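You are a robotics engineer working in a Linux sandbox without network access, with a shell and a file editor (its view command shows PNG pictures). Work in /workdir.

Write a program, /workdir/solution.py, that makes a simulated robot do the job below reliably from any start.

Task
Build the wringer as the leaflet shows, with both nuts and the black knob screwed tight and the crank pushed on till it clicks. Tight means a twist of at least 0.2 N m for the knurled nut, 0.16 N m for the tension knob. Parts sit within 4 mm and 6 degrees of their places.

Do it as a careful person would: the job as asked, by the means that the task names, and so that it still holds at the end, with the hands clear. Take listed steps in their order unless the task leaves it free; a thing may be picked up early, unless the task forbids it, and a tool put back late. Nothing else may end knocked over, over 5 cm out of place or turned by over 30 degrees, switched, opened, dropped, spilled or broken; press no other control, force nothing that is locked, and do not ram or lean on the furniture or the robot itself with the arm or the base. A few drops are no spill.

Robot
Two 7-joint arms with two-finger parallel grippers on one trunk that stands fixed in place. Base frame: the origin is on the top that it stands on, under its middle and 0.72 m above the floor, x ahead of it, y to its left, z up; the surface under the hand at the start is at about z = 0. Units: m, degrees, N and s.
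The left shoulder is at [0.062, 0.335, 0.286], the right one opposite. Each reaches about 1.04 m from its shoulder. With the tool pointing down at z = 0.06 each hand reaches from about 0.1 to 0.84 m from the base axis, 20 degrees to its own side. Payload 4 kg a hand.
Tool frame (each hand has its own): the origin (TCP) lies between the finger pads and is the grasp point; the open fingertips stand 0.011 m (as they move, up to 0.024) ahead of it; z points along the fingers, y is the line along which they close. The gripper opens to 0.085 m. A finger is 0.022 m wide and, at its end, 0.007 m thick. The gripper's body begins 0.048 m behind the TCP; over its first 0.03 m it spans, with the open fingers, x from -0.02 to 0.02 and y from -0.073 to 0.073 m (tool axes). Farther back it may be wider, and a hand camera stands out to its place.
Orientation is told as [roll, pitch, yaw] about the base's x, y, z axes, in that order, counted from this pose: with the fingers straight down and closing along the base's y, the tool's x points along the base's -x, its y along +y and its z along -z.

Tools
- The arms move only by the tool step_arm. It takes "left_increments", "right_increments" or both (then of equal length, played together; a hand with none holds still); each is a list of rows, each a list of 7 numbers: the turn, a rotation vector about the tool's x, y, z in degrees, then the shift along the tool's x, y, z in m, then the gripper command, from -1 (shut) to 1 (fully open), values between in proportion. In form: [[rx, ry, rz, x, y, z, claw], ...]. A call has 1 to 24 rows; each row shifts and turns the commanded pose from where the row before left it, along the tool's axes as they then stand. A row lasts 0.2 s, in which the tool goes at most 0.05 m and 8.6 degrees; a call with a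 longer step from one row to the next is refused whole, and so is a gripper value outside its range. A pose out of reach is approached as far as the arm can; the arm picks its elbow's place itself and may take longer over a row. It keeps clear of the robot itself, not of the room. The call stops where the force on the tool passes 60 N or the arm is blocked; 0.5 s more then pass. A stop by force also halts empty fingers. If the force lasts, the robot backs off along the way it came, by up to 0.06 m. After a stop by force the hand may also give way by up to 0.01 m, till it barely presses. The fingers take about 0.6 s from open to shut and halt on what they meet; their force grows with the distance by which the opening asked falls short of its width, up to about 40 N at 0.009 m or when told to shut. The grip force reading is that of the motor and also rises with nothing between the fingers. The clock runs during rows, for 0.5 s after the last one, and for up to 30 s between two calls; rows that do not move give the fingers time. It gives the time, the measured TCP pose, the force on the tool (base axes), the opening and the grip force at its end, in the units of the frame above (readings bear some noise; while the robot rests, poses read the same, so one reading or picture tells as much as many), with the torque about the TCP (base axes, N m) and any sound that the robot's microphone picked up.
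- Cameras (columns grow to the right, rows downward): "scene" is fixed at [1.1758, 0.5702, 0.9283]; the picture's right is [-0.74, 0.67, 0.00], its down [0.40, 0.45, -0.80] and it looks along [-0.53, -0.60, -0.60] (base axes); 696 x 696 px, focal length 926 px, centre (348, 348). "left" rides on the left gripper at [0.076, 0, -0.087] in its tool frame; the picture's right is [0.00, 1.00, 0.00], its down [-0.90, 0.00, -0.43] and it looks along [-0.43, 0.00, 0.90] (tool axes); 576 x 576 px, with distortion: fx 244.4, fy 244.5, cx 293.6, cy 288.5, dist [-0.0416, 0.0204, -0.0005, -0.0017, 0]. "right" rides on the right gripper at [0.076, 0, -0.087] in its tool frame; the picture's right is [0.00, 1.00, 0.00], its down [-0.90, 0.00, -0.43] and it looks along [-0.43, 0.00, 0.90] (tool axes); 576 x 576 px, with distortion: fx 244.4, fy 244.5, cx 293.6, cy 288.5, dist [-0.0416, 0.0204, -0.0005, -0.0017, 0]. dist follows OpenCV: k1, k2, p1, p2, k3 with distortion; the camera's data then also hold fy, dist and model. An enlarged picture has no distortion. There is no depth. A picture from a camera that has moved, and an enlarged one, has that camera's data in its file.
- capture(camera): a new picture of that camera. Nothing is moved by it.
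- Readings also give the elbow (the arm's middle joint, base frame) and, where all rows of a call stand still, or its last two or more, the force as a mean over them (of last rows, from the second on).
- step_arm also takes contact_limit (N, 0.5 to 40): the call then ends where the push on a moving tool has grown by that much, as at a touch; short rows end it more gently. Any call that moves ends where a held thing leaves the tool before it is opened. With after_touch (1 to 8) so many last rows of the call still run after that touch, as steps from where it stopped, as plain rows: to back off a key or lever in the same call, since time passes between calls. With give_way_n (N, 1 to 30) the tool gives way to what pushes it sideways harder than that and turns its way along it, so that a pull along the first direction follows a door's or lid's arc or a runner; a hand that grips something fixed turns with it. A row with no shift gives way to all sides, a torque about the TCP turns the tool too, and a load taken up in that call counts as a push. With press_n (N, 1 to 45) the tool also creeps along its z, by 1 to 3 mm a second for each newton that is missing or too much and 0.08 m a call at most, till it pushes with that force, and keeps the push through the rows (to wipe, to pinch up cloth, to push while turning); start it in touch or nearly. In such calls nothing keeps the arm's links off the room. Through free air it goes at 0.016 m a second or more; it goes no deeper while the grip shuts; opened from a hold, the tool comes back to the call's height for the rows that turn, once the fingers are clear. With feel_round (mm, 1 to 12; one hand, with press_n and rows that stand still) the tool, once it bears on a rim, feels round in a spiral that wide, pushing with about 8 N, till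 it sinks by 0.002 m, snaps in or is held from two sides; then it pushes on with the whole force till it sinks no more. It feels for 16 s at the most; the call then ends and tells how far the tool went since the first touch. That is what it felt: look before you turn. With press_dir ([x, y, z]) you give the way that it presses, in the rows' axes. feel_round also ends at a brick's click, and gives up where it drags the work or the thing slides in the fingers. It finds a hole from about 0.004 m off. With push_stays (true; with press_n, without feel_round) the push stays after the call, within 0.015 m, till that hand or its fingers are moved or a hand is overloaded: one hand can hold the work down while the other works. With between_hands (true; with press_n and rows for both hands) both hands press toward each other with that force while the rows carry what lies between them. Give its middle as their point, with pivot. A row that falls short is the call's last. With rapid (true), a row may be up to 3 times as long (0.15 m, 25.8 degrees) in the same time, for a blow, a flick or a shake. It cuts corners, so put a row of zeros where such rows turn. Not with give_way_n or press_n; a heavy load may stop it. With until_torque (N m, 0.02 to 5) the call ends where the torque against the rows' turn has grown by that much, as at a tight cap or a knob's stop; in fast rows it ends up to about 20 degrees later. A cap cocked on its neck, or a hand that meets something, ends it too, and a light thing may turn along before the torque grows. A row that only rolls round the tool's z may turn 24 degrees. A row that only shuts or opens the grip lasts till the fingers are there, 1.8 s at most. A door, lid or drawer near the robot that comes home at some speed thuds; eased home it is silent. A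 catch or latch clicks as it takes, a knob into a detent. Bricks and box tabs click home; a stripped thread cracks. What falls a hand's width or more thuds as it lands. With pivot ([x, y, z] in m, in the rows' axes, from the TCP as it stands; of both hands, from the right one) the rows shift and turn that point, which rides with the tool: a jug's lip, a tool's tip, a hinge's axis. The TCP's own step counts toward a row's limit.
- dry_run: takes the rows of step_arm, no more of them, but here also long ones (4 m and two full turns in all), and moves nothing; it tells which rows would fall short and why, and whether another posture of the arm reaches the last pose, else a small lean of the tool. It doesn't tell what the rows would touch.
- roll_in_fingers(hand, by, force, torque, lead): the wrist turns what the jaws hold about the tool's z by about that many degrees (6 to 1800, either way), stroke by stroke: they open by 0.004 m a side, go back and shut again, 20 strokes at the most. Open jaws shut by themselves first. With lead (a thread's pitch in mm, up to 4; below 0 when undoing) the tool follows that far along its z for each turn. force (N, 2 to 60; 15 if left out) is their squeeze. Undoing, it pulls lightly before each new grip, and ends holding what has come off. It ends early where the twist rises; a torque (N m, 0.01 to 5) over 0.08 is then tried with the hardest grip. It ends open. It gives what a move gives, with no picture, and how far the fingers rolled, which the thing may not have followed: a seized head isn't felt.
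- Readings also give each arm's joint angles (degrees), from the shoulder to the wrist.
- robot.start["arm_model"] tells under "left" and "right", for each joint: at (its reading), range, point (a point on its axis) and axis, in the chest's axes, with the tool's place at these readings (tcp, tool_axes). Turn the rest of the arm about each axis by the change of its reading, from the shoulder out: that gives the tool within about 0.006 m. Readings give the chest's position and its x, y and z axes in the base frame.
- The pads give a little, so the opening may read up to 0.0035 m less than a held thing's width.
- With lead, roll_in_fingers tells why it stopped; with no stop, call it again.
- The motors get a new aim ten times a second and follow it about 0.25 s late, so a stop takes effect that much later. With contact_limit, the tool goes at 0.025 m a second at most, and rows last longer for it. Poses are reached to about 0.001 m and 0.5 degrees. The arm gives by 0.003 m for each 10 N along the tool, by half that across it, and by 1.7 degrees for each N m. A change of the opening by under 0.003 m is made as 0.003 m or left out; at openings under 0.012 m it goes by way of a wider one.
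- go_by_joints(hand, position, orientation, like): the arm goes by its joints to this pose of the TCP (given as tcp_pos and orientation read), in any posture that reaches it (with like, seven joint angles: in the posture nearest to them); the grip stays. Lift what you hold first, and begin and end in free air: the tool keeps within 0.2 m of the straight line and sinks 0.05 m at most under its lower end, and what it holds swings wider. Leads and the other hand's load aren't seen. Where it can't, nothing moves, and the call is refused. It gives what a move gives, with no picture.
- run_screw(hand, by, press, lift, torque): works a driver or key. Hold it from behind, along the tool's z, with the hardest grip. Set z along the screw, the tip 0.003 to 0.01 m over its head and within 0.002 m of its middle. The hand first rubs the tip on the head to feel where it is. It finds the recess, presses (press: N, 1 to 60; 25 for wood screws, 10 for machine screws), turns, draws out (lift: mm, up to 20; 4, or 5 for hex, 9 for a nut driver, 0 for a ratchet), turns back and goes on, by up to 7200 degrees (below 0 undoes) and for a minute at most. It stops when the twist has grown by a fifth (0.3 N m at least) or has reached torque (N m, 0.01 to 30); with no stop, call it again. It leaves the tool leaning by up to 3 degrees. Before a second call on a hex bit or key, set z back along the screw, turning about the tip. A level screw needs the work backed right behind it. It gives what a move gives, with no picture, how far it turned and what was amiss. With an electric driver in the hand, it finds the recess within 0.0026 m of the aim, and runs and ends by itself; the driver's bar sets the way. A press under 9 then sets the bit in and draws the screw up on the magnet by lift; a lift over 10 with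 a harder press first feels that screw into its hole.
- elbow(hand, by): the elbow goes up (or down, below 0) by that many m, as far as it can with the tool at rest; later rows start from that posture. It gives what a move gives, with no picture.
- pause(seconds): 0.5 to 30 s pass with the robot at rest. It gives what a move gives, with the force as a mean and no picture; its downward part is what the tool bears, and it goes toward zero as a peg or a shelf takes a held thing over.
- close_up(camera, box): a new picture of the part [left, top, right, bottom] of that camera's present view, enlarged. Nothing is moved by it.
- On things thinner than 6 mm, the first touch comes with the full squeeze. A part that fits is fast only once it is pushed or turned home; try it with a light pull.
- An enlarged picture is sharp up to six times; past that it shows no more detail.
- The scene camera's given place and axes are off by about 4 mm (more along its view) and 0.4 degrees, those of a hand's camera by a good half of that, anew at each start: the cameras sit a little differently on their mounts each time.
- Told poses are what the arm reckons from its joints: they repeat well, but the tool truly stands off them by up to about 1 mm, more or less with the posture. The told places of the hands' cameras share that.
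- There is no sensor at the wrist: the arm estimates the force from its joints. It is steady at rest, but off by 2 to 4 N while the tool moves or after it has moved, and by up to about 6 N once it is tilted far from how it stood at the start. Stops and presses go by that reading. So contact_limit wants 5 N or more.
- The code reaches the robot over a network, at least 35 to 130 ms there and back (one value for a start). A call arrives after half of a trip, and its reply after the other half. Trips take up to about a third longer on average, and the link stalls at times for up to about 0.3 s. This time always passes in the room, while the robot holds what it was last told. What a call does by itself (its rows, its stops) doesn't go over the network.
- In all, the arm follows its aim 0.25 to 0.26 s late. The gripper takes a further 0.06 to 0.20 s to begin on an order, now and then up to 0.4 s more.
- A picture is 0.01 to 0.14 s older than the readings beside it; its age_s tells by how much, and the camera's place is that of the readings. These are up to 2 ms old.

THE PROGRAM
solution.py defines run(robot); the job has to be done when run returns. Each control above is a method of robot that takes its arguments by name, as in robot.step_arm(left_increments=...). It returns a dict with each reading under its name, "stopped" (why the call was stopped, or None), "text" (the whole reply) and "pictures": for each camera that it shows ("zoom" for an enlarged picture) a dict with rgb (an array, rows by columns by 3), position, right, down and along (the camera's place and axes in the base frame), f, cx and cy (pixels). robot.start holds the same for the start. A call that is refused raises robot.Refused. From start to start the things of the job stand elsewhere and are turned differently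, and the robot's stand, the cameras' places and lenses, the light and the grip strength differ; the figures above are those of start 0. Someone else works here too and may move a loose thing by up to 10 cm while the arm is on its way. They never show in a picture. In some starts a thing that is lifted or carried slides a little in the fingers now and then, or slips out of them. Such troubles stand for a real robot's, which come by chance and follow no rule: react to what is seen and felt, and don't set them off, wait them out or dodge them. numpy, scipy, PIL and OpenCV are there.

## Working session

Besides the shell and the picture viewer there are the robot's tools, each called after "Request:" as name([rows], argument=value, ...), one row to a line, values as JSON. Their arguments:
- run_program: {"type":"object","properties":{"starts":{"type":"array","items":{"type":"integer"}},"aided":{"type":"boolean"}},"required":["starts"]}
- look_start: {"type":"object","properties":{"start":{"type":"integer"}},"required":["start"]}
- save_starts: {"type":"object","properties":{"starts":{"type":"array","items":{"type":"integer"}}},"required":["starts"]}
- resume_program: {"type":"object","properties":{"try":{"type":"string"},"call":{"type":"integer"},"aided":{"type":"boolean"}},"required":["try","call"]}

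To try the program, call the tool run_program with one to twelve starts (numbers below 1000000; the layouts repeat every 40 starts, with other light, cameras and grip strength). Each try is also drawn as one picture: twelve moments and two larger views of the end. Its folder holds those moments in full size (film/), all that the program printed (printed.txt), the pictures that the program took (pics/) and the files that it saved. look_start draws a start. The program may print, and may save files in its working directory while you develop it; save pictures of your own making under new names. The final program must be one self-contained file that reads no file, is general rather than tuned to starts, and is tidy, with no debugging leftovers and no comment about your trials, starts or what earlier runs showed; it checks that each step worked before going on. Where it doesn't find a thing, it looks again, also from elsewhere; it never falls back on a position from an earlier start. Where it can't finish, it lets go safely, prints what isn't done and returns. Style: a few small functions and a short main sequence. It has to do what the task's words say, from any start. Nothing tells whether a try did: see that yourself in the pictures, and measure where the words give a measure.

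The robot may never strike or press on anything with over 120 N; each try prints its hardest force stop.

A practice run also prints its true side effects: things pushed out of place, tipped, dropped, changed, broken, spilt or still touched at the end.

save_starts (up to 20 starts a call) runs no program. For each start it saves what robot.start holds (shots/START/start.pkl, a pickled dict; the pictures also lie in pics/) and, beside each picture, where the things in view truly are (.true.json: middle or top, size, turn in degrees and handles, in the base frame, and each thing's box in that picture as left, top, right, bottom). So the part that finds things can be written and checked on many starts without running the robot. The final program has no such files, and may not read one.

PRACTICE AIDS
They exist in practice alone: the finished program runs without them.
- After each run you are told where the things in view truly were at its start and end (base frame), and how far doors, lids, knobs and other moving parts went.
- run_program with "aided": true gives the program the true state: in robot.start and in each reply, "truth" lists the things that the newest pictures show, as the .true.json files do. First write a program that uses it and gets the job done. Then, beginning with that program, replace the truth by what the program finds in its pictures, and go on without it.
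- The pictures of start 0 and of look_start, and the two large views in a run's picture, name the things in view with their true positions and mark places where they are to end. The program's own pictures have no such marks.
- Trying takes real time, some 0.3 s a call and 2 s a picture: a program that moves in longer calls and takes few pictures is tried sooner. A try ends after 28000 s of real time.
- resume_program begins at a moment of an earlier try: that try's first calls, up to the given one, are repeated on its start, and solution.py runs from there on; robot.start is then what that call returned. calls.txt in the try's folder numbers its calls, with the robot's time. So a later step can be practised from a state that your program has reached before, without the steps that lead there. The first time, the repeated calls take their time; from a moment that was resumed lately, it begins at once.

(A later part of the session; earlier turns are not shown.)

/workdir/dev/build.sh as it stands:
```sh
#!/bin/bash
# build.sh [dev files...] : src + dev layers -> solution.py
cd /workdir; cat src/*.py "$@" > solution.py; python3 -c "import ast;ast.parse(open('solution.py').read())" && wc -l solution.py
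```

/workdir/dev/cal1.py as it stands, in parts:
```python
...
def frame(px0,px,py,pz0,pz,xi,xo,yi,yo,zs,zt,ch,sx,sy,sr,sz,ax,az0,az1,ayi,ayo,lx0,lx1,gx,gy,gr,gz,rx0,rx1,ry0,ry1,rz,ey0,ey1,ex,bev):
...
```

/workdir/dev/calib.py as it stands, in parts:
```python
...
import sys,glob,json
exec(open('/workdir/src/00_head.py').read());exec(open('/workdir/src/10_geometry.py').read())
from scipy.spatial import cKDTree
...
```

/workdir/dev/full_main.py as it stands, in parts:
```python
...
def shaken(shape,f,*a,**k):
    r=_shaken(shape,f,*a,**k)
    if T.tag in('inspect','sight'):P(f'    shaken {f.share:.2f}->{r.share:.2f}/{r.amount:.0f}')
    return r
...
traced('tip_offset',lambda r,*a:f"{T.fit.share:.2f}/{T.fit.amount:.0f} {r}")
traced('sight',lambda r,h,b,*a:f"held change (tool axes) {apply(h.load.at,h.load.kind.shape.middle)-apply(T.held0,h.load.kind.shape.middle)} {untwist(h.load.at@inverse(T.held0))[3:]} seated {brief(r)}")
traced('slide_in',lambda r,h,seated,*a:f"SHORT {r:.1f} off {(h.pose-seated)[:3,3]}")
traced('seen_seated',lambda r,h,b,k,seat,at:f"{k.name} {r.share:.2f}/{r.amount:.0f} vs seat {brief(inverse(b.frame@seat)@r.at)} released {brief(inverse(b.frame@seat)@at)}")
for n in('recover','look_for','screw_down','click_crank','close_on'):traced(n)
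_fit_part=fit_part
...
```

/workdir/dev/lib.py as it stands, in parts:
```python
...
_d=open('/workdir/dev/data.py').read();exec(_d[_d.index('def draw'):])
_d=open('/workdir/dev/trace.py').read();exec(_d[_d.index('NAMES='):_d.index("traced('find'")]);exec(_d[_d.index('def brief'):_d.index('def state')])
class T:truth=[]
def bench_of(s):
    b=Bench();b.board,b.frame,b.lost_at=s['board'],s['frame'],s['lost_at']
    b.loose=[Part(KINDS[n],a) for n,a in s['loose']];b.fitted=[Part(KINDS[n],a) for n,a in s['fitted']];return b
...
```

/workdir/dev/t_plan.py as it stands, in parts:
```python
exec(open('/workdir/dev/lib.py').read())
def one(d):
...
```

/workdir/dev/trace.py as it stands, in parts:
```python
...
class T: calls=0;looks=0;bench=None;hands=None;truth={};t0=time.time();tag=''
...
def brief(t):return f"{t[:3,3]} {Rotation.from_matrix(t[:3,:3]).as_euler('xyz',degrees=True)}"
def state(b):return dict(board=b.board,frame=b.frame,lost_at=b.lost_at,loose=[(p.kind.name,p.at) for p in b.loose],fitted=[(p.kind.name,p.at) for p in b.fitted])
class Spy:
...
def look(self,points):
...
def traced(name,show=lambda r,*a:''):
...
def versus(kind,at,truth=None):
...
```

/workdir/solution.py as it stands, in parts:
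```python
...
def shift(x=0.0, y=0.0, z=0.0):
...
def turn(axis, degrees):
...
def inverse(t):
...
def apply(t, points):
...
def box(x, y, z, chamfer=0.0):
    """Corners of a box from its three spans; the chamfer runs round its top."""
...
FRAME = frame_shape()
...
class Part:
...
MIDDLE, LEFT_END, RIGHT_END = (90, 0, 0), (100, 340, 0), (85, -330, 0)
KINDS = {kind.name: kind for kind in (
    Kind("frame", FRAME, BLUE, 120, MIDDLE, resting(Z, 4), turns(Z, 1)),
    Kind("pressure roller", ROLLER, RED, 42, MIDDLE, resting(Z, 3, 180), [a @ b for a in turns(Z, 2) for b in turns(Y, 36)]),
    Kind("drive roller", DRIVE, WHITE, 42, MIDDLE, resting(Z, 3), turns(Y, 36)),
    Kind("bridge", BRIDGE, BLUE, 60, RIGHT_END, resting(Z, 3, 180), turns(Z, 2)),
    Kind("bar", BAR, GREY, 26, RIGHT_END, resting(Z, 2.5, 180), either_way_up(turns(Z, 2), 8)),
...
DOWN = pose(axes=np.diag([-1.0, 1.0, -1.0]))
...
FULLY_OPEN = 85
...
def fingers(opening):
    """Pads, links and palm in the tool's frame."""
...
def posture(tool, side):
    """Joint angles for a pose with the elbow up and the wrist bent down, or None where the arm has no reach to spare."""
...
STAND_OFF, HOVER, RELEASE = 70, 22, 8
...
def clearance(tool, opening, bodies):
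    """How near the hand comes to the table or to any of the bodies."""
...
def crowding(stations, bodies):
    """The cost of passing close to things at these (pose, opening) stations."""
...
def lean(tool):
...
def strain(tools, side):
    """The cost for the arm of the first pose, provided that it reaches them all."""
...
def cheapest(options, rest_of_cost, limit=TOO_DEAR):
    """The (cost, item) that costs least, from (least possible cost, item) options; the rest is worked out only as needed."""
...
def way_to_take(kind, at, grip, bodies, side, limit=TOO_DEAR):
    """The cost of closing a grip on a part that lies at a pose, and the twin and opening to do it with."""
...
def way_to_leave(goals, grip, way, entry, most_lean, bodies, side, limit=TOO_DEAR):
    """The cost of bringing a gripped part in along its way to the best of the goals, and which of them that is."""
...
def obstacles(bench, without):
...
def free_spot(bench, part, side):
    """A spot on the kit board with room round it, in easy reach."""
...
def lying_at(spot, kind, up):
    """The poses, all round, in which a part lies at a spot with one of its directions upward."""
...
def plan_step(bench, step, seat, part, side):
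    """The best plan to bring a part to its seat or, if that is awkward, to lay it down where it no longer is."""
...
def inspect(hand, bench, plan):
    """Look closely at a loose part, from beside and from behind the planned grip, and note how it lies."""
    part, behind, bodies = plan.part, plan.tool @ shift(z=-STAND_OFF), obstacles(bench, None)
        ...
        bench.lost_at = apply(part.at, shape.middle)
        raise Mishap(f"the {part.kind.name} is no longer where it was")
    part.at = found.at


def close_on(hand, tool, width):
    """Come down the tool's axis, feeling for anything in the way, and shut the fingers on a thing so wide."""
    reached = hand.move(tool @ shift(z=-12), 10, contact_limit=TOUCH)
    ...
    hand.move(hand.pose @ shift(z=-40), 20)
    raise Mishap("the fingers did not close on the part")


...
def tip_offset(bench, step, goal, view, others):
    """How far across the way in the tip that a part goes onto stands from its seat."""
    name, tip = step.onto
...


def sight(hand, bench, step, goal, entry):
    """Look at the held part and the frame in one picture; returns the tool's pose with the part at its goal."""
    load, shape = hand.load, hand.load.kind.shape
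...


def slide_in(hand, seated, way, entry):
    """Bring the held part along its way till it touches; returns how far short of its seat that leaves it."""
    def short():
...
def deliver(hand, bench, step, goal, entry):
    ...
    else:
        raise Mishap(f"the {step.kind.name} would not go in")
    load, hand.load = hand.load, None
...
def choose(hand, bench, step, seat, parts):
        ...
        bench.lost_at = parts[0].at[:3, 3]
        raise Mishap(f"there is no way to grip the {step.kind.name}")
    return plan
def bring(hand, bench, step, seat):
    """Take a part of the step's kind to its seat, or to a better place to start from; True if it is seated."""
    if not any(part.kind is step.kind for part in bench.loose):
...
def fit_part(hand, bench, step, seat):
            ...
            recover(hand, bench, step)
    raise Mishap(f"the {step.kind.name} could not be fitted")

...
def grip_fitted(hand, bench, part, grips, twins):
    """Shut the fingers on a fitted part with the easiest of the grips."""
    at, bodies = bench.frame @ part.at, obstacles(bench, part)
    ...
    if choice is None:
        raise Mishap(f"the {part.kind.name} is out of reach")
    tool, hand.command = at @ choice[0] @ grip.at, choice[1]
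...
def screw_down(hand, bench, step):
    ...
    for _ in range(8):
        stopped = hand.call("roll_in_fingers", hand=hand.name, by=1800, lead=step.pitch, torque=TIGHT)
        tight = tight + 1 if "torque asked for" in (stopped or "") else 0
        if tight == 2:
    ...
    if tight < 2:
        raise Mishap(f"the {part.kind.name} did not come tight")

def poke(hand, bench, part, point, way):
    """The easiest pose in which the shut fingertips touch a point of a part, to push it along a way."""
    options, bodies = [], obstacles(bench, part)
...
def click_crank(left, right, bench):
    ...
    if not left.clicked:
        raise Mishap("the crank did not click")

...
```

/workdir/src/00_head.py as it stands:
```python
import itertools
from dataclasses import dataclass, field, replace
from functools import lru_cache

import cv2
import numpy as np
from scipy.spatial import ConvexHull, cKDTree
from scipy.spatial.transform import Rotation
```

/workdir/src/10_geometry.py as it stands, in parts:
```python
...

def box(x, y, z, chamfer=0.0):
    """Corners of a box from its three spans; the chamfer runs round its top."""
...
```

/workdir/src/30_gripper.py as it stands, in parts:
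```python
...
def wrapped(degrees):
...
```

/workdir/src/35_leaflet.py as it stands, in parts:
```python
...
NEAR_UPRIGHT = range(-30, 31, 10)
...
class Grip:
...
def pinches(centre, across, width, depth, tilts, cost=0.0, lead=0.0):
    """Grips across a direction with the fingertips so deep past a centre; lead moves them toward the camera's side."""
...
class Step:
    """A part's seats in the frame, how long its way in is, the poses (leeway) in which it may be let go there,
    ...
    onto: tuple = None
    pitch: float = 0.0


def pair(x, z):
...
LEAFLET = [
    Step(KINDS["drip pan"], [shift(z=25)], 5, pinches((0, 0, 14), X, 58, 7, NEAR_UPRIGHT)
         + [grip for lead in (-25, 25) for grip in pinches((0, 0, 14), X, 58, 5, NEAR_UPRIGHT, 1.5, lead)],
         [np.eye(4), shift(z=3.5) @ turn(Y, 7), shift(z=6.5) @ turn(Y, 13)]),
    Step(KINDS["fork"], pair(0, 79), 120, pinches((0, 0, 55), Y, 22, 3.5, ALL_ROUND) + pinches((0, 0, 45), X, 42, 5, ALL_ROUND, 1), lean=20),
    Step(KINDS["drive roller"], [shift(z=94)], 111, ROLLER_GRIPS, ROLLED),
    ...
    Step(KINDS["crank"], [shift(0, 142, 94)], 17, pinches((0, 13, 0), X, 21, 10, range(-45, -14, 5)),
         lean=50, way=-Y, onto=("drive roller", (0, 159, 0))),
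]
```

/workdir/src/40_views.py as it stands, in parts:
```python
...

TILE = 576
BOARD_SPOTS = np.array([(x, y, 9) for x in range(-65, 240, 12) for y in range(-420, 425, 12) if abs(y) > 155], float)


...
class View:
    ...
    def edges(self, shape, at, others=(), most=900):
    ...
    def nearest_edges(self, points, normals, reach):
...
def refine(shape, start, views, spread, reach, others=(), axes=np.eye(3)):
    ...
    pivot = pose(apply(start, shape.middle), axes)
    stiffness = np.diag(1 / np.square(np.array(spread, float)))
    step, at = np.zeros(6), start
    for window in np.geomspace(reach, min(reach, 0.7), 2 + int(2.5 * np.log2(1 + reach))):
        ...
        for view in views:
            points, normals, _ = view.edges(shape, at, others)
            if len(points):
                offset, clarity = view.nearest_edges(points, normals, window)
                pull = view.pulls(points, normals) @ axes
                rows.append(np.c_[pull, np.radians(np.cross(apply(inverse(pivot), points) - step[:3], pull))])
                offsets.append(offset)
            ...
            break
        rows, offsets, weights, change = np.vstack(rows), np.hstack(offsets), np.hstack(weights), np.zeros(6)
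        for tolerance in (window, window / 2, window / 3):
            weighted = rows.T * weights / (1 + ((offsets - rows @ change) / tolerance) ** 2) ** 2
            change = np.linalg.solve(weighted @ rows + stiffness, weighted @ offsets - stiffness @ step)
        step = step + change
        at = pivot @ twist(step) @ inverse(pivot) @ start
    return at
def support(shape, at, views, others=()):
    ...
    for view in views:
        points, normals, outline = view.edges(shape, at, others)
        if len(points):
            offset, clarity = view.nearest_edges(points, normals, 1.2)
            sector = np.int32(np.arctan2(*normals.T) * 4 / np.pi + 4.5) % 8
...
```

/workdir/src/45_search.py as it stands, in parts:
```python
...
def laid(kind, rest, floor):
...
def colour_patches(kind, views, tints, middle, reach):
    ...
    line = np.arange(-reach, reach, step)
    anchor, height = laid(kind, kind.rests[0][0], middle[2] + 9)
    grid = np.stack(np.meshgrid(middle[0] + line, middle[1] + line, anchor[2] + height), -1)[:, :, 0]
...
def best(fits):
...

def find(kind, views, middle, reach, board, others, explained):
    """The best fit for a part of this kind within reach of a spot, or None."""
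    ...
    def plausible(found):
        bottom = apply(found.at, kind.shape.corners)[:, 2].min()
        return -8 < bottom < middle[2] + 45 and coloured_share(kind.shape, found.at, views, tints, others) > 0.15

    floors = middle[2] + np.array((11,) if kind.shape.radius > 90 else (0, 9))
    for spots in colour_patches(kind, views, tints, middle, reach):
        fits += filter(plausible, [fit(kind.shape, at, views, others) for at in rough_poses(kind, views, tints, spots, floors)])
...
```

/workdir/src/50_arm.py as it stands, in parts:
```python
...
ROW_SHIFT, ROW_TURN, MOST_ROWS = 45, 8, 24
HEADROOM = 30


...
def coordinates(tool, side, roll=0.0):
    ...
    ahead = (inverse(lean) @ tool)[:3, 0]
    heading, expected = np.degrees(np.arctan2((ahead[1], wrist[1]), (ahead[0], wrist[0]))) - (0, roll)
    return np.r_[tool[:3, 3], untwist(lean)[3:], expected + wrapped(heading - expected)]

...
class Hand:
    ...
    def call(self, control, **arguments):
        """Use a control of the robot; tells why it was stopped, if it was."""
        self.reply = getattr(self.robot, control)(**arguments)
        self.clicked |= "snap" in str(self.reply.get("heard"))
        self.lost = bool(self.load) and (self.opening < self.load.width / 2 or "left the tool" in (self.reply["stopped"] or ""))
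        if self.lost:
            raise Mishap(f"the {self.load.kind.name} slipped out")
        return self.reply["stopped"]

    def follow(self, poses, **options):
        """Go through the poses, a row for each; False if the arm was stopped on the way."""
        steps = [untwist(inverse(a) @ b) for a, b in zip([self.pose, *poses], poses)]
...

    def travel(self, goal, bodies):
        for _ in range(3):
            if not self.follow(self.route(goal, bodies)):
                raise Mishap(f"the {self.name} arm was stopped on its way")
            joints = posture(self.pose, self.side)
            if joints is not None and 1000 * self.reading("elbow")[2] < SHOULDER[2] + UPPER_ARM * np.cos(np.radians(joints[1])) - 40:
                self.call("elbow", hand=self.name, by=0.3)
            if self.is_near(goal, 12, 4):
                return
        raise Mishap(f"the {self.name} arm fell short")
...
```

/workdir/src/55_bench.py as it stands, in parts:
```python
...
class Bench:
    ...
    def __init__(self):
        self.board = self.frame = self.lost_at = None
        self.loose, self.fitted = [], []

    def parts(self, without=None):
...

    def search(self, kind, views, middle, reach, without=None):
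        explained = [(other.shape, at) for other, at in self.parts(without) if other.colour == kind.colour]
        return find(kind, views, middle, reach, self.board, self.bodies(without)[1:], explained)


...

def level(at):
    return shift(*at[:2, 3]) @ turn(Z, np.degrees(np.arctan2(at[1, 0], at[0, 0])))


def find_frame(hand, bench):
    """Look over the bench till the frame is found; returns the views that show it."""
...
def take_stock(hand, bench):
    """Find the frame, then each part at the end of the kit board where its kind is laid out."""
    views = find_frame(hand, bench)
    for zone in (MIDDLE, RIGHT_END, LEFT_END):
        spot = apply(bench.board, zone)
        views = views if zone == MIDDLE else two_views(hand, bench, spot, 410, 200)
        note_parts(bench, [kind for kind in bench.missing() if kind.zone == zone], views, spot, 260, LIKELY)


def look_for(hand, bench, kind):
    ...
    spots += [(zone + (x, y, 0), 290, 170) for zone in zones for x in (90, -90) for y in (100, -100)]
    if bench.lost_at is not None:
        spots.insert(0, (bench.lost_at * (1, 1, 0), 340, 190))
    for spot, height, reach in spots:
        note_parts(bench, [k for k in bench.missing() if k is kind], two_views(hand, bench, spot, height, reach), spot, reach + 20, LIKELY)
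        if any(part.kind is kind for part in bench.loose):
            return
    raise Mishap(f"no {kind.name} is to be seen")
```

```bash
cd /workdir && python3 - <<'E'
def sub(p,pairs):
    s=open(p).read()
    for a,b in pairs:
        assert s.count(a)==1,(p,a,s.count(a))
        s=s.replace(a,b)
    open(p,'w').write(s)
sub('src/00_head.py',[("import itertools\n","import itertools\nfrom contextlib import suppress\n")])
sub('src/40_views.py',[
("TILE = 576\n","TILE = 576\nSWELL = 0.2  # how far blur may push a whole outline in or out\n"),
("""    stiffness = np.diag(1 / np.square(np.array(spread, float)))
""","""    stiffness = np.diag(1 / np.square([*spread, SWELL]))
"""),
("""            points, normals, _ = view.edges(shape, at, others)
            if len(points):
                offset, clarity = view.nearest_edges(points, normals, window)""","""            points, normals, outline = view.edges(shape, at, others)
            if len(points):
                offset, clarity = view.nearest_edges(points, normals, window)"""),
("- step[:3], pull))])","- step[:3], pull)), outline])"),
("np.hstack(weights), np.zeros(6)","np.hstack(weights), np.zeros(7)"),
("stiffness @ step)\n        step = step + change\n","stiffness @ np.r_[step, 0])\n        step = step + change[:6]\n"),
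])
sub('src/45_search.py',[
("def find(kind, views, middle, reach, board, others, explained):","def find(kind, views, middle, reach, board, others, explained, floors=(0, 9)):"),
("    floors = middle[2] + np.array((11,) if kind.shape.radius > 90 else (0, 9))\n","    floors = (11,) if kind.shape.radius > 90 else floors\n"),
("return -8 < bottom < middle[2] + 45 and","return -8 < bottom < 45 and"),
("laid(kind, kind.rests[0][0], middle[2] + 9)","laid(kind, kind.rests[0][0], 9)"),
])
sub('src/50_arm.py',[
("HEADROOM = 30\n","""HEADROOM, ALOFT = 30, 380
PARKED = {"left": shift(300, 520, ALOFT) @ turn(Z, 180) @ DOWN, "right": shift(480, -450, ALOFT + 20) @ turn(Z, 180) @ DOWN}
"""),
("""        self.reply = getattr(self.robot, control)(**arguments)
""","""        try:
            self.reply = getattr(self.robot, control)(**arguments)
        except self.robot.Refused as refusal:
            raise Mishap(f"the robot refused ({refusal})") from refusal
"""),
('''False if the arm was stopped on the way."""''','''False if the arm was stopped or fell short on the way."""'''),
("""**options)
                       for first in range(0, len(rows), MOST_ROWS))""","""**options)
                       or "out of reach" in self.reply["text"] for first in range(0, len(rows), MOST_ROWS))"""),
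('''    def travel(self, goal, bodies):
        for _ in range(3):
            if not self.follow(self.route(goal, bodies)):
                raise Mishap(f"the {self.name} arm was stopped on its way")
''','''    def is_wound(self):
        """Whether the wrist has flipped over, which leaves it little room to turn."""
        joints = self.reading("joint angles")
        return joints[5] < 0 or abs(joints[4]) > 145

    def park(self, bodies):
        """Go up and aside, and take the resting posture there."""
        for _ in range(3):
            if self.follow(self.route(PARKED[self.name], bodies)):
                break
        if self.pose[2, 3] > ALOFT - 80:
            self.swing_to(PARKED[self.name])

    def travel(self, goal, bodies):
        for attempt in range(3):
            if attempt == 2 or self.is_wound():
                self.park(bodies)
            if not self.follow(self.route(goal, bodies)) and self.reply["stopped"]:
                raise Mishap(f"the {self.name} arm was stopped on its way")
'''),
("            if self.is_near(goal, 12, 4):\n","            if self.is_near(goal, 12, 4) and (attempt or not self.is_wound()):\n"),
])
sub('src/55_bench.py',[
("""        self.board = self.frame = self.lost_at = None
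        self.loose, self.fitted = [], []
""","""        self.board = self.frame = None
        self.loose, self.fitted, self.last_seen = [], [], {}
"""),
("""    def search(self, kind, views, middle, reach, without=None):
        explained = [(other.shape, at) for other, at in self.parts(without) if other.colour == kind.colour]
        return find(kind, views, middle, reach, self.board, self.bodies(without)[1:], explained)
""","""    def forget(self, part):
        self.loose.remove(part)
        self.last_seen[part.kind] = apply(part.at, part.kind.shape.middle)

    def search(self, kind, views, middle, reach, without=None):
        explained = [(other.shape, at) for other, at in self.parts(without) if other.colour == kind.colour]
        floors = (0, 9, 23.5) if kind in self.last_seen else (0, 9)
        return find(kind, views, middle, reach, self.board, self.bodies(without)[1:], explained, floors)
"""),
('''    """Find the frame, then each part at the end of the kit board where its kind is laid out."""
    views = find_frame(hand, bench)
    for zone in (MIDDLE, RIGHT_END, LEFT_END):
        spot = apply(bench.board, zone)
        views = views if zone == MIDDLE else two_views(hand, bench, spot, 410, 200)
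        note_parts(bench, [kind for kind in bench.missing() if kind.zone == zone], views, spot, 260, LIKELY)
''','''    """Find the frame, then each part, first at the end of the kit board where its kind is laid out."""
    views = {MIDDLE: find_frame(hand, bench)}
    for zone in (MIDDLE, RIGHT_END, LEFT_END):
        spot = apply(bench.board, zone)
        views[zone] = views.get(zone) or two_views(hand, bench, spot, 410, 200)
        note_parts(bench, [kind for kind in bench.missing() if kind.zone == zone], views[zone], spot, 260, LIKELY)
    for zone in views:
        note_parts(bench, [kind for kind in bench.missing() if kind.zone != zone], views[zone], apply(bench.board, zone), 260, SURE)
'''),
("""    if bench.lost_at is not None:
        spots.insert(0, (bench.lost_at * (1, 1, 0), 340, 190))
""","""    if kind in bench.last_seen:
        spots.insert(0, (bench.last_seen[kind] * (1, 1, 0), 410, 200))
"""),
("        if any(part.kind is kind for part in bench.loose):\n            return\n","        if kind not in bench.missing():\n            return\n"),
])
sub('src/35_leaflet.py',[
("""    the tip of a fitted part that it goes onto, and the pitch of its thread.\"\"\"""","""    the tip of a fitted part that it goes onto, the pitch of its thread, and how far off its seat it may be seen.\"\"\""""),
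("    pitch: float = 0.0\n","    pitch: float = 0.0\n    slack: float = 3.8\n"),
("""onto=("drive roller", (0, 159, 0))),""","""onto=("drive roller", (0, 159, 0)), slack=15),"""),
])
E
cat > src/70_job.py <<'E'

# ---------------------------------------------------------------- taking a part and bringing it to its place

IN_HAND = (1.5, 1, 3, 1, 5, 1)
TOUCH = 8
TRIES = 12


def around(shape, at, margin):
    return apply(at, box(*zip(shape.corners.min(0) - margin, shape.corners.max(0) + margin)))


def inspect(hand, bench, plan):
    """Look closely at a loose part, from beside and from behind the planned grip, and note how it lies."""
    part, behind, bodies = plan.part, plan.tool @ shift(z=-STAND_OFF), obstacles(bench, None)
    beside = max((behind @ shift(x, y, -35) for x, y in ((0, 60), (0, -60), (50, 0), (-50, 0))),
                 key=lambda tool: (posture(tool, hand.side) is not None, clearance(tool, plan.opening, bodies)))
    views, shape, others = [], part.kind.shape, bench.bodies(part)[1:]
    for tool in (beside, behind):
        hand.travel(tool, bench.bodies())
        views.append(hand.look(around(shape, part.at, 14)))
    found = settled(part.kind, shaken(shape, fit(shape, part.at, views, others), views, others), views, others)
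    if found.share < SURE:
        anew = bench.search(part.kind, views, apply(part.at, shape.middle), 60 + shape.radius, part)
        found = best([found, anew] if anew else [found])
    if found.share < LIKELY:
        bench.forget(part)
        raise Mishap(f"the {part.kind.name} is no longer where it was")
    part.at = found.at


def close_on(hand, tool, width):
    """Come down the tool's axis, feeling for anything in the way, and shut the fingers on a thing so wide."""
    reached = hand.move(tool @ shift(z=-12), 10, contact_limit=TOUCH)
    reached = reached and hand.follow([tool @ shift(z=-back) for back in (9, 6, 3, 0)], contact_limit=TOUCH)
    if reached or hand.is_near(tool, 3, 3):
        hand.grip(0)
        if abs(hand.opening - width) < 5.5:
            return
        hand.grip(max(width, hand.opening) + 15)
    hand.move(hand.pose @ shift(z=-40), 20)
    raise Mishap("the fingers did not close on the part")


def take(hand, bench, plan):
    behind = plan.tool @ shift(z=-STAND_OFF)
    hand.command = plan.opening
    if hand.is_near(behind, 15, 12):
        hand.move(behind)
    else:
        hand.travel(behind, bench.bodies())
    close_on(hand, plan.tool, plan.grip.width)
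    bench.loose.remove(plan.part)
    held = inverse(hand.pose) @ plan.part.at @ plan.twin
    hand.load = Part(plan.part.kind, shift(y=(inverse(plan.grip.at) - held)[1, 3]) @ held, plan.grip.width)
    hand.move(shift(z=25) @ hand.pose, 9)


def track_frame(bench, views, others):
    found = fit(FRAME, level(bench.frame), views, others, (2, 2, 0.8, 0.05, 0.05, 0.5))
    if found.share < LIKELY:
        found = shaken(FRAME, found, views, others, (9, 9, 0.8, 0.05, 0.05, 3), np.eye(3))
    if found.share > LIKELY:
        bench.frame = found.at


def tip_offset(bench, step, goal, view, others):
    """How far across the way in the tip that a part goes onto stands from its seat."""
    name, tip = step.onto
    host = min((part for part in bench.fitted if part.kind.name == name), key=lambda part: np.linalg.norm((part.at - goal)[:3, 3]))
    spread = (0.6, 1, 0.3, 2, 2, 1) if name == "block" else (0.6, 1.2, 0.3, 0.1, 0.1, 0.3)
    found = fit(host.kind.shape, bench.frame @ host.at, [view], others + bench.bodies(host)[3:], spread)
    if found.share > LIKELY:
        host.at = inverse(bench.frame) @ found.at
    offset = apply(host.at, tip) - goal[:3, 3]
    return np.clip(offset - step.way * (offset @ step.way), -2.5, 2.5)


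def sight(hand, bench, step, goal):
    """Look at the held part and the frame in one picture; returns the tool's pose with the part at its goal."""
    load, shape = hand.load, hand.load.kind.shape
    mouth = bench.frame @ pose(-step.way * step.entry) @ goal
    view = hand.look(np.vstack([around(shape, hand.pose @ load.at, 10), around(shape, mouth, 30), around(shape, bench.frame @ goal, 0)]))
    axes = view.tool[:3, :3]
    held = shaken(shape, fit(shape, view.tool @ load.at, [view], [], IN_HAND, axes), [view], [], (8, 1, 8, 1, 12, 1), axes)
    if held.share > LIKELY:
        load.at = inverse(view.tool) @ held.at
    others = [(shape, view.tool @ load.at)]
    track_frame(bench, [view], others + bench.bodies()[4:])
    if step.onto:
        goal = pose(tip_offset(bench, step, goal, view, others)) @ goal
    return bench.frame @ goal @ inverse(load.at)


def slide_in(hand, seated, way, entry):
    """Bring the held part along its way till it touches; returns how far short of its seat that leaves it."""
    def short():
        return (seated - hand.pose)[:3, 3] @ way

    def push(limit):
        hand.follow([pose(-way * rise) @ seated for rise in np.arange(short() - 2, -5, -3)], contact_limit=limit)

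    if hand.move(pose(-way * (entry + 6)) @ seated, 8, contact_limit=TOUCH):
        push(TOUCH)
    if entry and 3 < short() < entry + 5:
        hand.follow([hand.pose] * 4, press_n=12, feel_round=3, press_dir=(way @ hand.pose[:3, :3]).tolist())
        if 3 < short():
            push(TOUCH + 4)
    return short()


def deliver(hand, bench, step, goal):
    """Carry the held part to a goal (the frame's own frame) and let it go there; returns where that was."""
    way = bench.frame[:3, :3] @ step.way
    back = pose(-way * (step.entry + HOVER))
    hand.travel(back @ bench.frame @ goal @ inverse(hand.load.at), bench.bodies())
    for allowed in (3, 4, 5, 6):
        seated = sight(hand, bench, step, goal)
        if not hand.is_near(back @ seated, 7, 5):
            hand.move(back @ seated, 10, contact_limit=TOUCH)
            seated = sight(hand, bench, step, goal)
        if slide_in(hand, seated, way, step.entry) < (min(step.entry * 0.6, allowed) if step.entry else 3 * allowed):
            break
        hand.move(back @ seated, 10)
    else:
        raise Mishap(f"the {step.kind.name} would not go in")
    load, hand.load = hand.load, None
    at = hand.pose @ load.at
    hand.grip(load.width + RELEASE)
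    hand.move(hand.pose @ shift(z=-40), 10, contact_limit=15)
    hand.move(shift(z=max(25, step.entry)) @ hand.pose)
    return at


def set_down(hand, bench, goal):
    kind = hand.load.kind
    bench.loose.append(Part(kind, deliver(hand, bench, Step(kind, [goal], 0, []), goal)))


def put_aside(hand, bench):
    """Lay the held part down on a free spot."""
    load, grip = hand.load, Grip(inverse(hand.load.at), hand.load.width, 0)
    spot = free_spot(bench, load, hand.side)
    for ups in (load.kind.ups, [(hand.pose @ load.at)[2, :3]]):
        rests = [at for up in ups for at in lying_at(spot, load.kind, up)]
        _, index = way_to_leave(rests, grip, -Z, 0, 58, obstacles(bench, None), hand.side)
        if index is not None:
            return set_down(hand, bench, inverse(bench.frame) @ rests[index])
    raise Mishap(f"there is no room to lay the {load.kind.name} down")


def seen_near(hand, bench, kind, seats, slack, without=None):
    """Look for a part at any of these seats, from more places if in doubt; returns its fit and how far off it lies."""
    def judge(views):
        others, results = bench.bodies(without)[3:], []
        for seat in bench.frame @ np.array(seats):
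            found = fit(shape, seat, views, others, (2, 2, 2, 3, 3, 3))
            found = shaken(shape, found, views, others) if len(views) > 1 else found
            moved = apply(found.at, shape.corners) - apply(seat, shape.corners)
            results.append((found, max(np.abs(moved[:, 2]).max(), np.linalg.norm(moved.mean(0)))))
        return max(results, key=lambda result: result[0].merit)

    shape, spot = kind.shape, apply(bench.frame @ seats[0], kind.shape.middle)
    found, off = judge([hand.look(around(shape, bench.frame @ seats[0], 25))])
    if found.share < SURE or off > slack:
        views = two_views(hand, bench, spot, 430, shape.radius + 40, (-90, 90))
        track_frame(bench, views, bench.bodies()[4:])
        found, off = judge(views)
    return found, off


def is_seated(hand, bench, step, seat, left_at):
    """Whether a part that left the fingers at this pose now sits in its seat; if not, it is noted as loose or missing."""
    bench.last_seen[step.kind] = apply(left_at, step.kind.shape.middle)
    from_seat = inverse(bench.frame @ seat) @ left_at
    if np.linalg.norm(from_seat[:2, 3]) > 30:
        return False
    seat = seat @ level(pose(axes=from_seat[:3, :3])) if step.pitch else seat
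    found, off = seen_near(hand, bench, step.kind, [seat], step.slack)
    if found.share > LIKELY and off < step.slack:
        bench.fitted.append(Part(step.kind, seat))
        return True
    if found.share > SURE:
        bench.loose.append(Part(step.kind, found.at))
    raise Mishap(f"the {step.kind.name} is not in its seat")


def choose(hand, bench, step, seat, parts):
    plan = min((plan_step(bench, step, seat, part, hand.side) for part in parts), key=lambda plan: plan.cost)
    if plan.cost == np.inf:
        bench.forget(parts[0])
        raise Mishap(f"there is no way to grip the {step.kind.name}")
    return plan


def bring(hand, bench, step, seat):
    """Take a part of the step's kind to its seat, or to a better place to start from; True if it is seated."""
    if step.kind in bench.missing():
        hand.command = FULLY_OPEN
        look_for(hand, bench, step.kind)
    plan = choose(hand, bench, step, seat, [part for part in bench.loose if part.kind is step.kind])
    hand.command = min(plan.opening + 15, FULLY_OPEN)
    inspect(hand, bench, plan)
    plan = choose(hand, bench, step, seat, [plan.part])
    take(hand, bench, plan)
    if plan.seats:
        return is_seated(hand, bench, step, seat, deliver(hand, bench, step, plan.goal))
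    set_down(hand, bench, plan.goal)
    return False


def fit_part(hand, bench, step, seat):
    for _ in range(TRIES):
        try:
            if hand.lost:
                left_at, hand.load, hand.lost = hand.pose @ hand.load.at, None, False
                if is_seated(hand, bench, step, seat, left_at):
                    return
            if hand.load:
                put_aside(hand, bench)
            if bring(hand, bench, step, seat):
                return
        except Mishap as mishap:
            print(f"Trying again: {mishap}.")
    raise Mishap(f"the {step.kind.name} could not be fitted")


# ---------------------------------------------------------------- tightening, and the crank's click

THREAD_TURNS, TIGHT = 6, 0.32


def grip_fitted(hand, bench, part, grips, twins):
    """Shut the fingers on a fitted part with the easiest of the grips."""
    at, bodies = bench.frame @ part.at, obstacles(bench, part)
    options = [(*way_to_take(replace(part.kind, twins=twins), at, grip, bodies, hand.side), grip) for grip in grips]
    _, choice, grip = min(options, key=lambda option: option[0] + option[2].cost)
    if choice is None:
        raise Mishap(f"the {part.kind.name} is out of reach")
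    tool, hand.command = at @ choice[0] @ grip.at, choice[1]
    hand.travel(tool @ shift(z=-45), bench.bodies())
    close_on(hand, tool, grip.width)
    return grip


def wind(hand, bench, step, part):
    """Turn a threaded part till the twist has twice in a row risen to tight; False if it doesn't."""
    grip = grip_fitted(hand, bench, part, [grip for grip in step.grips if lean(grip.at) < 1], part.kind.twins)
    tight = 0
    for _ in range(7):
        stopped = hand.call("roll_in_fingers", hand=hand.name, by=1800, lead=step.pitch, torque=TIGHT)
        tight = tight + 1 if "torque asked for" in (stopped or "") else 0
        if tight == 2:
            break
    hand.grip(grip.width + 15)
    hand.move(shift(z=50) @ hand.pose)
    return tight == 2


def screw_down(hand, bench, step):
    """Turn the part that was fitted last till it is tight and seen to be home."""
    part = bench.fitted[-1]
    homes = [shift(z=-THREAD_TURNS * step.pitch) @ part.at @ turn(Z, spin) for spin in range(0, 60, 12)]
    for _ in range(3):
        try:
            tight = wind(hand, bench, step, part)
        except Mishap as mishap:
            print(f"Trying again: {mishap}.")
            tight = False
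        found, off = seen_near(hand, bench, part.kind, homes, 3, part)
        if found.share > LIKELY:
            part.at = inverse(bench.frame) @ settled(part.kind, found, [], []).at
        if tight and off < 3:
            return
    raise Mishap(f"the {part.kind.name} did not come tight")


def poke(hand, bench, part, point, way):
    """The easiest pose in which the shut fingertips touch a point of a part, to push it along a way."""
    options, bodies = [], obstacles(bench, part)
    for tilt, aside, roll in itertools.product(range(25, 76, 10), (0, -20, 20), range(0, 360, 90)):
        axes = turn(Z, aside) @ turn(np.cross(-Z, way), tilt) @ turn(Z, roll) @ DOWN
        pads = apply(axes, np.vstack(fingers(0).pieces[:2]))
        tool = pose(point - pads[pads @ way > (pads @ way).max() - 1.5].mean(0)) @ axes
        if np.isfinite(strain([tool, pose(-30 * way) @ tool, shift(z=200) @ tool], hand.side)):
            options.append((abs(tilt - 55) / 15 + abs(aside) / 15 + (posture(tool, hand.side)[6] / 130) ** 4, tool))
    _, tool = cheapest(options, lambda tool: crowding([(tool, 0), (pose(-30 * way) @ tool, 0)], bodies))
    if tool is None:
        raise Mishap(f"the {part.kind.name} is out of reach")
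    return tool


def push_crank(left, right, bench):
    """Hold the wringer by its bridge with one hand and push the crank with the other, harder and harder till it clicks."""
    crank, bridge = bench.fitted[-1], next(part for part in bench.fitted if part.kind.name == "bridge")
    way = -bench.frame[:3, 1]
    tool = poke(left, bench, crank, apply(bench.frame @ crank.at, (0, 25.8, 0)), way)
    grip_fitted(right, bench, bridge, pinches((0, -65, 7), X, 60, 7, NEAR_UPRIGHT), [np.eye(4)])
    try:
        left.command = 0
        left.travel(pose(-30 * way) @ tool, bench.bodies())
        left.move(pose(5 * way) @ tool, 5, contact_limit=TOUCH)
        for force in (15, 25, 35, 45):
            if not left.clicked:
                left.follow([left.pose] * 8, press_n=force, press_dir=(way @ left.pose[:3, :3]).tolist())
        if not left.clicked:
            left.move(pose(16 * way) @ tool, 1)
        left.move(pose(-30 * way) @ tool, 10)
    finally:
        right.grip(FULLY_OPEN)
        right.move(right.pose @ shift(z=-60), 15)


def click_crank(left, right, bench):
    for _ in range(3):
        if left.clicked or right.clicked:
            return
        try:
            push_crank(left, right, bench)
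        except Mishap as mishap:
            print(f"Trying again: {mishap}.")
    if not left.clicked:
        raise Mishap("the crank did not click")


# ---------------------------------------------------------------- the job

def make_room(left, right):
    for hand in (left, right):
        hand.move(shift(z=max(0, ALOFT - hand.pose[2, 3])) @ hand.pose)
    left.swing_to(PARKED["left"])


def assemble(left, right, bench, todo):
    while todo:
        step, seat = todo[0]
        right.clicked = False
        fit_part(right, bench, step, seat)
        if step.pitch:
            screw_down(right, bench, step)
        if step.kind.name == "crank":
            click_crank(left, right, bench)
        todo.pop(0)


def withdraw(hand, bench):
    """Lay down whatever is still held, and take the hand out of the way."""
    with suppress(Mishap):
        if hand.load and not hand.lost:
            put_aside(hand, bench)
    with suppress(Mishap):
        hand.load = None
        hand.park(bench.bodies())


def run(robot):
    left, right, bench = Hand(robot, "left"), Hand(robot, "right"), Bench()
    todo = [(step, seat) for step in LEAFLET for seat in step.seats]
    try:
        make_room(left, right)
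        take_stock(right, bench)
        assemble(left, right, bench, todo)
    except Mishap as mishap:
        print(f"Stopped: {mishap}. Not done: {', '.join(step.kind.name for step, _ in todo)}.")
    for hand in (left, right):
        withdraw(hand, bench)
E
python3 - <<'E'
def sub(p,pairs):
    s=open(p).read()
    for a,b in pairs:
        assert s.count(a)==1,(p,a,s.count(a))
        s=s.replace(a,b)
    open(p,'w').write(s)
sub('/workdir/src/70_job.py',[("inverse(bench.frame) @ settled(part.kind, found, [], []).at","shift(*homes[0][:2, 3], found.at[2, 3]) @ level(pose(axes=(inverse(bench.frame) @ found.at)[:3, :3]))")])
sub('/workdir/dev/trace.py',[
("lost_at=b.lost_at","last_seen={k.name:v for k,v in b.last_seen.items()}"),
("if T.tag in('inspect','sight')","if T.tag in('inspect','sight','seen_near')"),
("seated {brief(r)}\")","seated {brief(r)} {versus(h.load.kind,h.pose@h.load.at)}\")"),
("""traced('seen_seated',lambda r,h,b,k,seat,at:f"{k.name} {r.share:.2f}/{r.amount:.0f} vs seat {brief(inverse(b.frame@seat)@r.at)} released {brief(inverse(b.frame@seat)@at)}")""",
 """traced('seen_near',lambda r,h,b,k,seats,*a:f"{k.name} {r[0].share:.2f}/{r[0].amount:.0f} OFF {r[1]:.1f} vs seat {brief(inverse(b.frame@seats[0])@r[0].at)} {versus(k,r[0].at)}")"""),
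("('recover','look_for','screw_down','click_crank','close_on')","('put_aside','look_for','screw_down','push_crank','close_on','is_seated','deliver')"),
])
sub('/workdir/dev/lib.py',[("b.board,b.frame,b.lost_at=s['board'],s['frame'],s['lost_at']","b.board,b.frame=s['board'],s['frame'];b.last_seen={KINDS[k]:v for k,v in s.get('last_seen',{}).items()}")])
E
cat dev/full_main.py; dev/build.sh dev/trace.py dev/full_main.py; python3 -m pyflakes solution.py 2>&1 | head; cat dev/data.py | sed -n '/def draw/,$p'
```

```text
def rel(t):return brief(inverse(T.bench.frame)@t)
traced('take_stock')
traced('choose',lambda p,h,b,st,*a:f"{st.kind.name} cost {p.cost:.1f} seats {p.seats} w {p.grip.width} open {p.opening} lean {lean(p.tool):.0f}/{lean(b.frame@p.goal@p.grip.at):.0f} part {brief(p.part.at)} goal {brief(p.goal)}")
_fit=fit
def fit(*a,**k):
    T.fit=r=_fit(*a,**k);return r
_shaken=shaken
def shaken(shape,f,*a,**k):
    r=_shaken(shape,f,*a,**k)
    if T.tag in('inspect','sight'):P(f'    shaken {f.share:.2f}->{r.share:.2f}/{r.amount:.0f}')
    return r
traced('inspect',lambda r,h,b,p:f"{brief(p.part.at)} {versus(p.part.kind,p.part.at)}")
traced('take',lambda r,h,b,p:f"held-vs-plan {brief(h.load.at@p.grip.at)}")
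_sight=sight
def sight(h,b,*a):
    T.held0,T.frame0=h.load.at,b.frame;return _sight(h,b,*a)
traced('track_frame',lambda r,b,*a:f"{T.fit.share:.2f}/{T.fit.amount:.0f} {brief(b.frame)}")
traced('tip_offset',lambda r,*a:f"{T.fit.share:.2f}/{T.fit.amount:.0f} {r}")
traced('sight',lambda r,h,b,*a:f"held change (tool axes) {apply(h.load.at,h.load.kind.shape.middle)-apply(T.held0,h.load.kind.shape.middle)} {untwist(h.load.at@inverse(T.held0))[3:]} seated {brief(r)}")
traced('slide_in',lambda r,h,seated,*a:f"SHORT {r:.1f} off {(h.pose-seated)[:3,3]}")
traced('seen_seated',lambda r,h,b,k,seat,at:f"{k.name} {r.share:.2f}/{r.amount:.0f} vs seat {brief(inverse(b.frame@seat)@r.at)} released {brief(inverse(b.frame@seat)@at)}")
for n in('recover','look_for','screw_down','click_crank','close_on'):traced(n)
_fit_part=fit_part
def fit_part(hand,bench,step,seat):
    n=len(bench.fitted);P(f'== STEP {n} {step.kind.name} call {T.calls} wall {time.time()-T.t0:.0f} cpu {time.process_time():.0f}')
    pickle.dump(dict(bench=state(bench),calls=T.calls,hands={k:{a:b for a,b in vars(h).items() if a not in('robot','reply')} for k,h in T.hands.items()}),open(f'state{n}.pkl','wb'))
    _fit_part(hand,bench,step,seat)
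_hand=Hand.__init__
def hand_init(self,robot,name):
    T.hands=T.hands or {};T.hands[name]=self
    if RESUME:vars(self).update(SAVED['hands'][name]);self.robot,self.reply=robot,robot.start
    else:_hand(self,robot,name)
Hand.__init__=hand_init
RESUME=None
_run=run
def run(robot):
    global SAVED,make_room,take_stock,assemble
    if RESUME:
        SAVED=pickle.load(open(f'/workdir/runs/{RESUME[0]}/state{RESUME[1]}.pkl','rb'));T.calls=SAVED['calls'];_assemble=assemble
        def make_room(*a):pass
        def take_stock(h,b):
            s=SAVED['bench'];b.board,b.frame=s['board'],s['frame'];b.loose=[Part(KINDS[n],a) for n,a in s['loose']];b.fitted=[Part(KINDS[n],a) for n,a in s['fitted']]
        def assemble(l,r,b,todo):
            del todo[:RESUME[1]];del todo[RESUME[2]:];_assemble(l,r,b,todo)
    _run(Spy(robot));P(f'END wall {time.time()-T.t0:.0f} cpu {time.process_time():.0f}')
1594 solution.py
python3.13: No module named pyflakes
def draw(view,items,label='',crop=None,size=None):
    im=(view.rgb[...,::-1]*255).clip(0,255).astype(np.uint8).copy();k=1;o=np.zeros(2)
    if crop is not None:
        c=view.project(crop[0]);h=int(crop[1]*view.scale(crop[0]));o=np.round(c-h);k=size/(2*h)
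        im=cv2.warpAffine(im,np.array([[k,0,(0.5-o[0])*k-0.5],[0,k,(0.5-o[1])*k-0.5]]),(size,size),flags=cv2.INTER_CUBIC)
    elif size:k=size/im.shape[1];im=cv2.resize(im,(size,size),interpolation=cv2.INTER_AREA);k=np.array([k,size/view.size[1]])
    for sh,T in items:
        P,n,ol=view.edges(sh,T,[x for x in items if x[1] is not T])
        for uv,oo in zip(view.project(P),ol):
            u,v=((uv-o+.5)*k).astype(int)
            cv2.circle(im,(int(u),int(v)),1,(0,200,0) if oo else (255,0,255),-1)
    cv2.putText(im,str(label),(4,14),0,0.45,(0,0,255),1)
    return im
def sheet(ims,out='/tmp/m.jpg',cols=4):
    ims=list(ims)
    while len(ims)%cols:ims.append(ims[0]*0)
    cv2.imwrite(out,np.vstack([np.hstack(ims[i:i+cols]) for i in range(0,len(ims),cols)]),[1,88])Traceback (most recent call last):
  File "<stdin>", line 8, in <module>
  File "<stdin>", line 4, in sub
AssertionError: ('/workdir/dev/trace.py', "if T.tag in('inspect','sight')", 0)
```

```bash
cd /workdir && cat > dev/sub.py <<'E'
def sub(p,pairs):
    p='/workdir/'+p;s=open(p).read()
    for a,b in pairs:
        assert s.count(a)==1,(p,a,s.count(a))
        s=s.replace(a,b)
    open(p,'w').write(s)
E
python3 - <<'E'
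exec(open('/workdir/dev/sub.py').read())
sub('src/70_job.py',[("""            part.at = shift(*homes[0][:2, 3], found.at[2, 3]) @ level(pose(axes=(inverse(bench.frame) @ found.at)[:3, :3]))
""","""            seen = inverse(bench.frame) @ found.at
            part.at = shift(*part.at[:2, 3], seen[2, 3]) @ heading(seen)
"""),("seat @ level(pose(axes=from_seat[:3, :3]))","seat @ heading(from_seat)")])
sub('src/55_bench.py',[("""def level(at):
    return shift(*at[:2, 3]) @ turn(Z, np.degrees(np.arctan2(at[1, 0], at[0, 0])))


""","")])
sub('src/10_geometry.py',[("""def box(x, y""","""def heading(t):
    return turn(Z, np.degrees(np.arctan2(t[1, 0], t[0, 0])))


def level(t):
    return shift(*t[:2, 3]) @ heading(t)


def box(x, y""")])
sub('src/50_arm.py',[("    heading, expected = np.degrees","    bearing, expected = np.degrees"),("wrapped(heading - expected)","wrapped(bearing - expected)")])
sub('dev/trace.py',[("lost_at=b.lost_at","last_seen={k.name:v for k,v in b.last_seen.items()}")])
sub('dev/full_main.py',[
("if T.tag in('inspect','sight')","if T.tag in('inspect','sight','seen_near')"),
("seated {brief(r)}\")","seated {brief(r)} {versus(h.load.kind,h.pose@h.load.at)}\")"),
("""traced('seen_seated',lambda r,h,b,k,seat,at:f"{k.name} {r.share:.2f}/{r.amount:.0f} vs seat {brief(inverse(b.frame@seat)@r.at)} released {brief(inverse(b.frame@seat)@at)}")""",
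 """traced('seen_near',lambda r,h,b,k,seats,*a:f"{k.name} {r[0].share:.2f}/{r[0].amount:.0f} OFF {r[1]:.1f} vs seat {brief(inverse(b.frame@seats[0])@r[0].at)} {versus(k,r[0].at)}")"""),
("('recover','look_for','screw_down','click_crank','close_on')","('put_aside','look_for','screw_down','push_crank','is_seated','deliver','take_stock')"),
("traced('take_stock')\n",""),
])
sub('dev/lib.py',[("b.board,b.frame,b.lost_at=s['board'],s['frame'],s['lost_at']","b.board,b.frame=s['board'],s['frame'];b.last_seen={KINDS[k]:v for k,v in s.get('last_seen',{}).items()}")])
E
dev/build.sh dev/trace.py dev/full_main.py; cat > dev/names.py <<'E'
# crude undefined/unused name check
import ast,builtins,glob
src=''.join(open(f).read() for f in sorted(glob.glob('/workdir/src/*.py')));t=ast.parse(src)
defined=set(dir(builtins));used={};top=set()
for n in ast.walk(t):
    if isinstance(n,(ast.FunctionDef,ast.ClassDef)):defined.add(n.name);top.add(n.name)
    elif isinstance(n,ast.arg):defined.add(n.arg)
    elif isinstance(n,ast.alias):defined.add(n.asname or n.name);top.add(n.asname or n.name)
    elif isinstance(n,ast.ExceptHandler) and n.name:defined.add(n.name)
    elif isinstance(n,ast.Name):
        if isinstance(n.ctx,ast.Store):defined.add(n.id);top.add(n.id)
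        else:used[n.id]=1
    elif isinstance(n,ast.Attribute):used['.'+n.attr]=1
print('undefined',[u for u in used if u[0]!='.' and u not in defined]);print('unused',[d for d in top if d not in used and '.'+d not in used])
print('long',[(i+1,len(l)) for i,l in enumerate(src.split('\n')) if len(l)>140])
E
python3 dev/names.py; df -h /workdir | tail -1; du -sh runs
```

```text
1598 solution.py
undefined []
unused ['run', '_', '__init__']
long [(425, 141), (428, 142), (431, 148), (432, 149), (1058, 142), (1127, 142), (1130, 145)]
/dev/vda        252G  1.7G   80G   3% /
80M	runs
```

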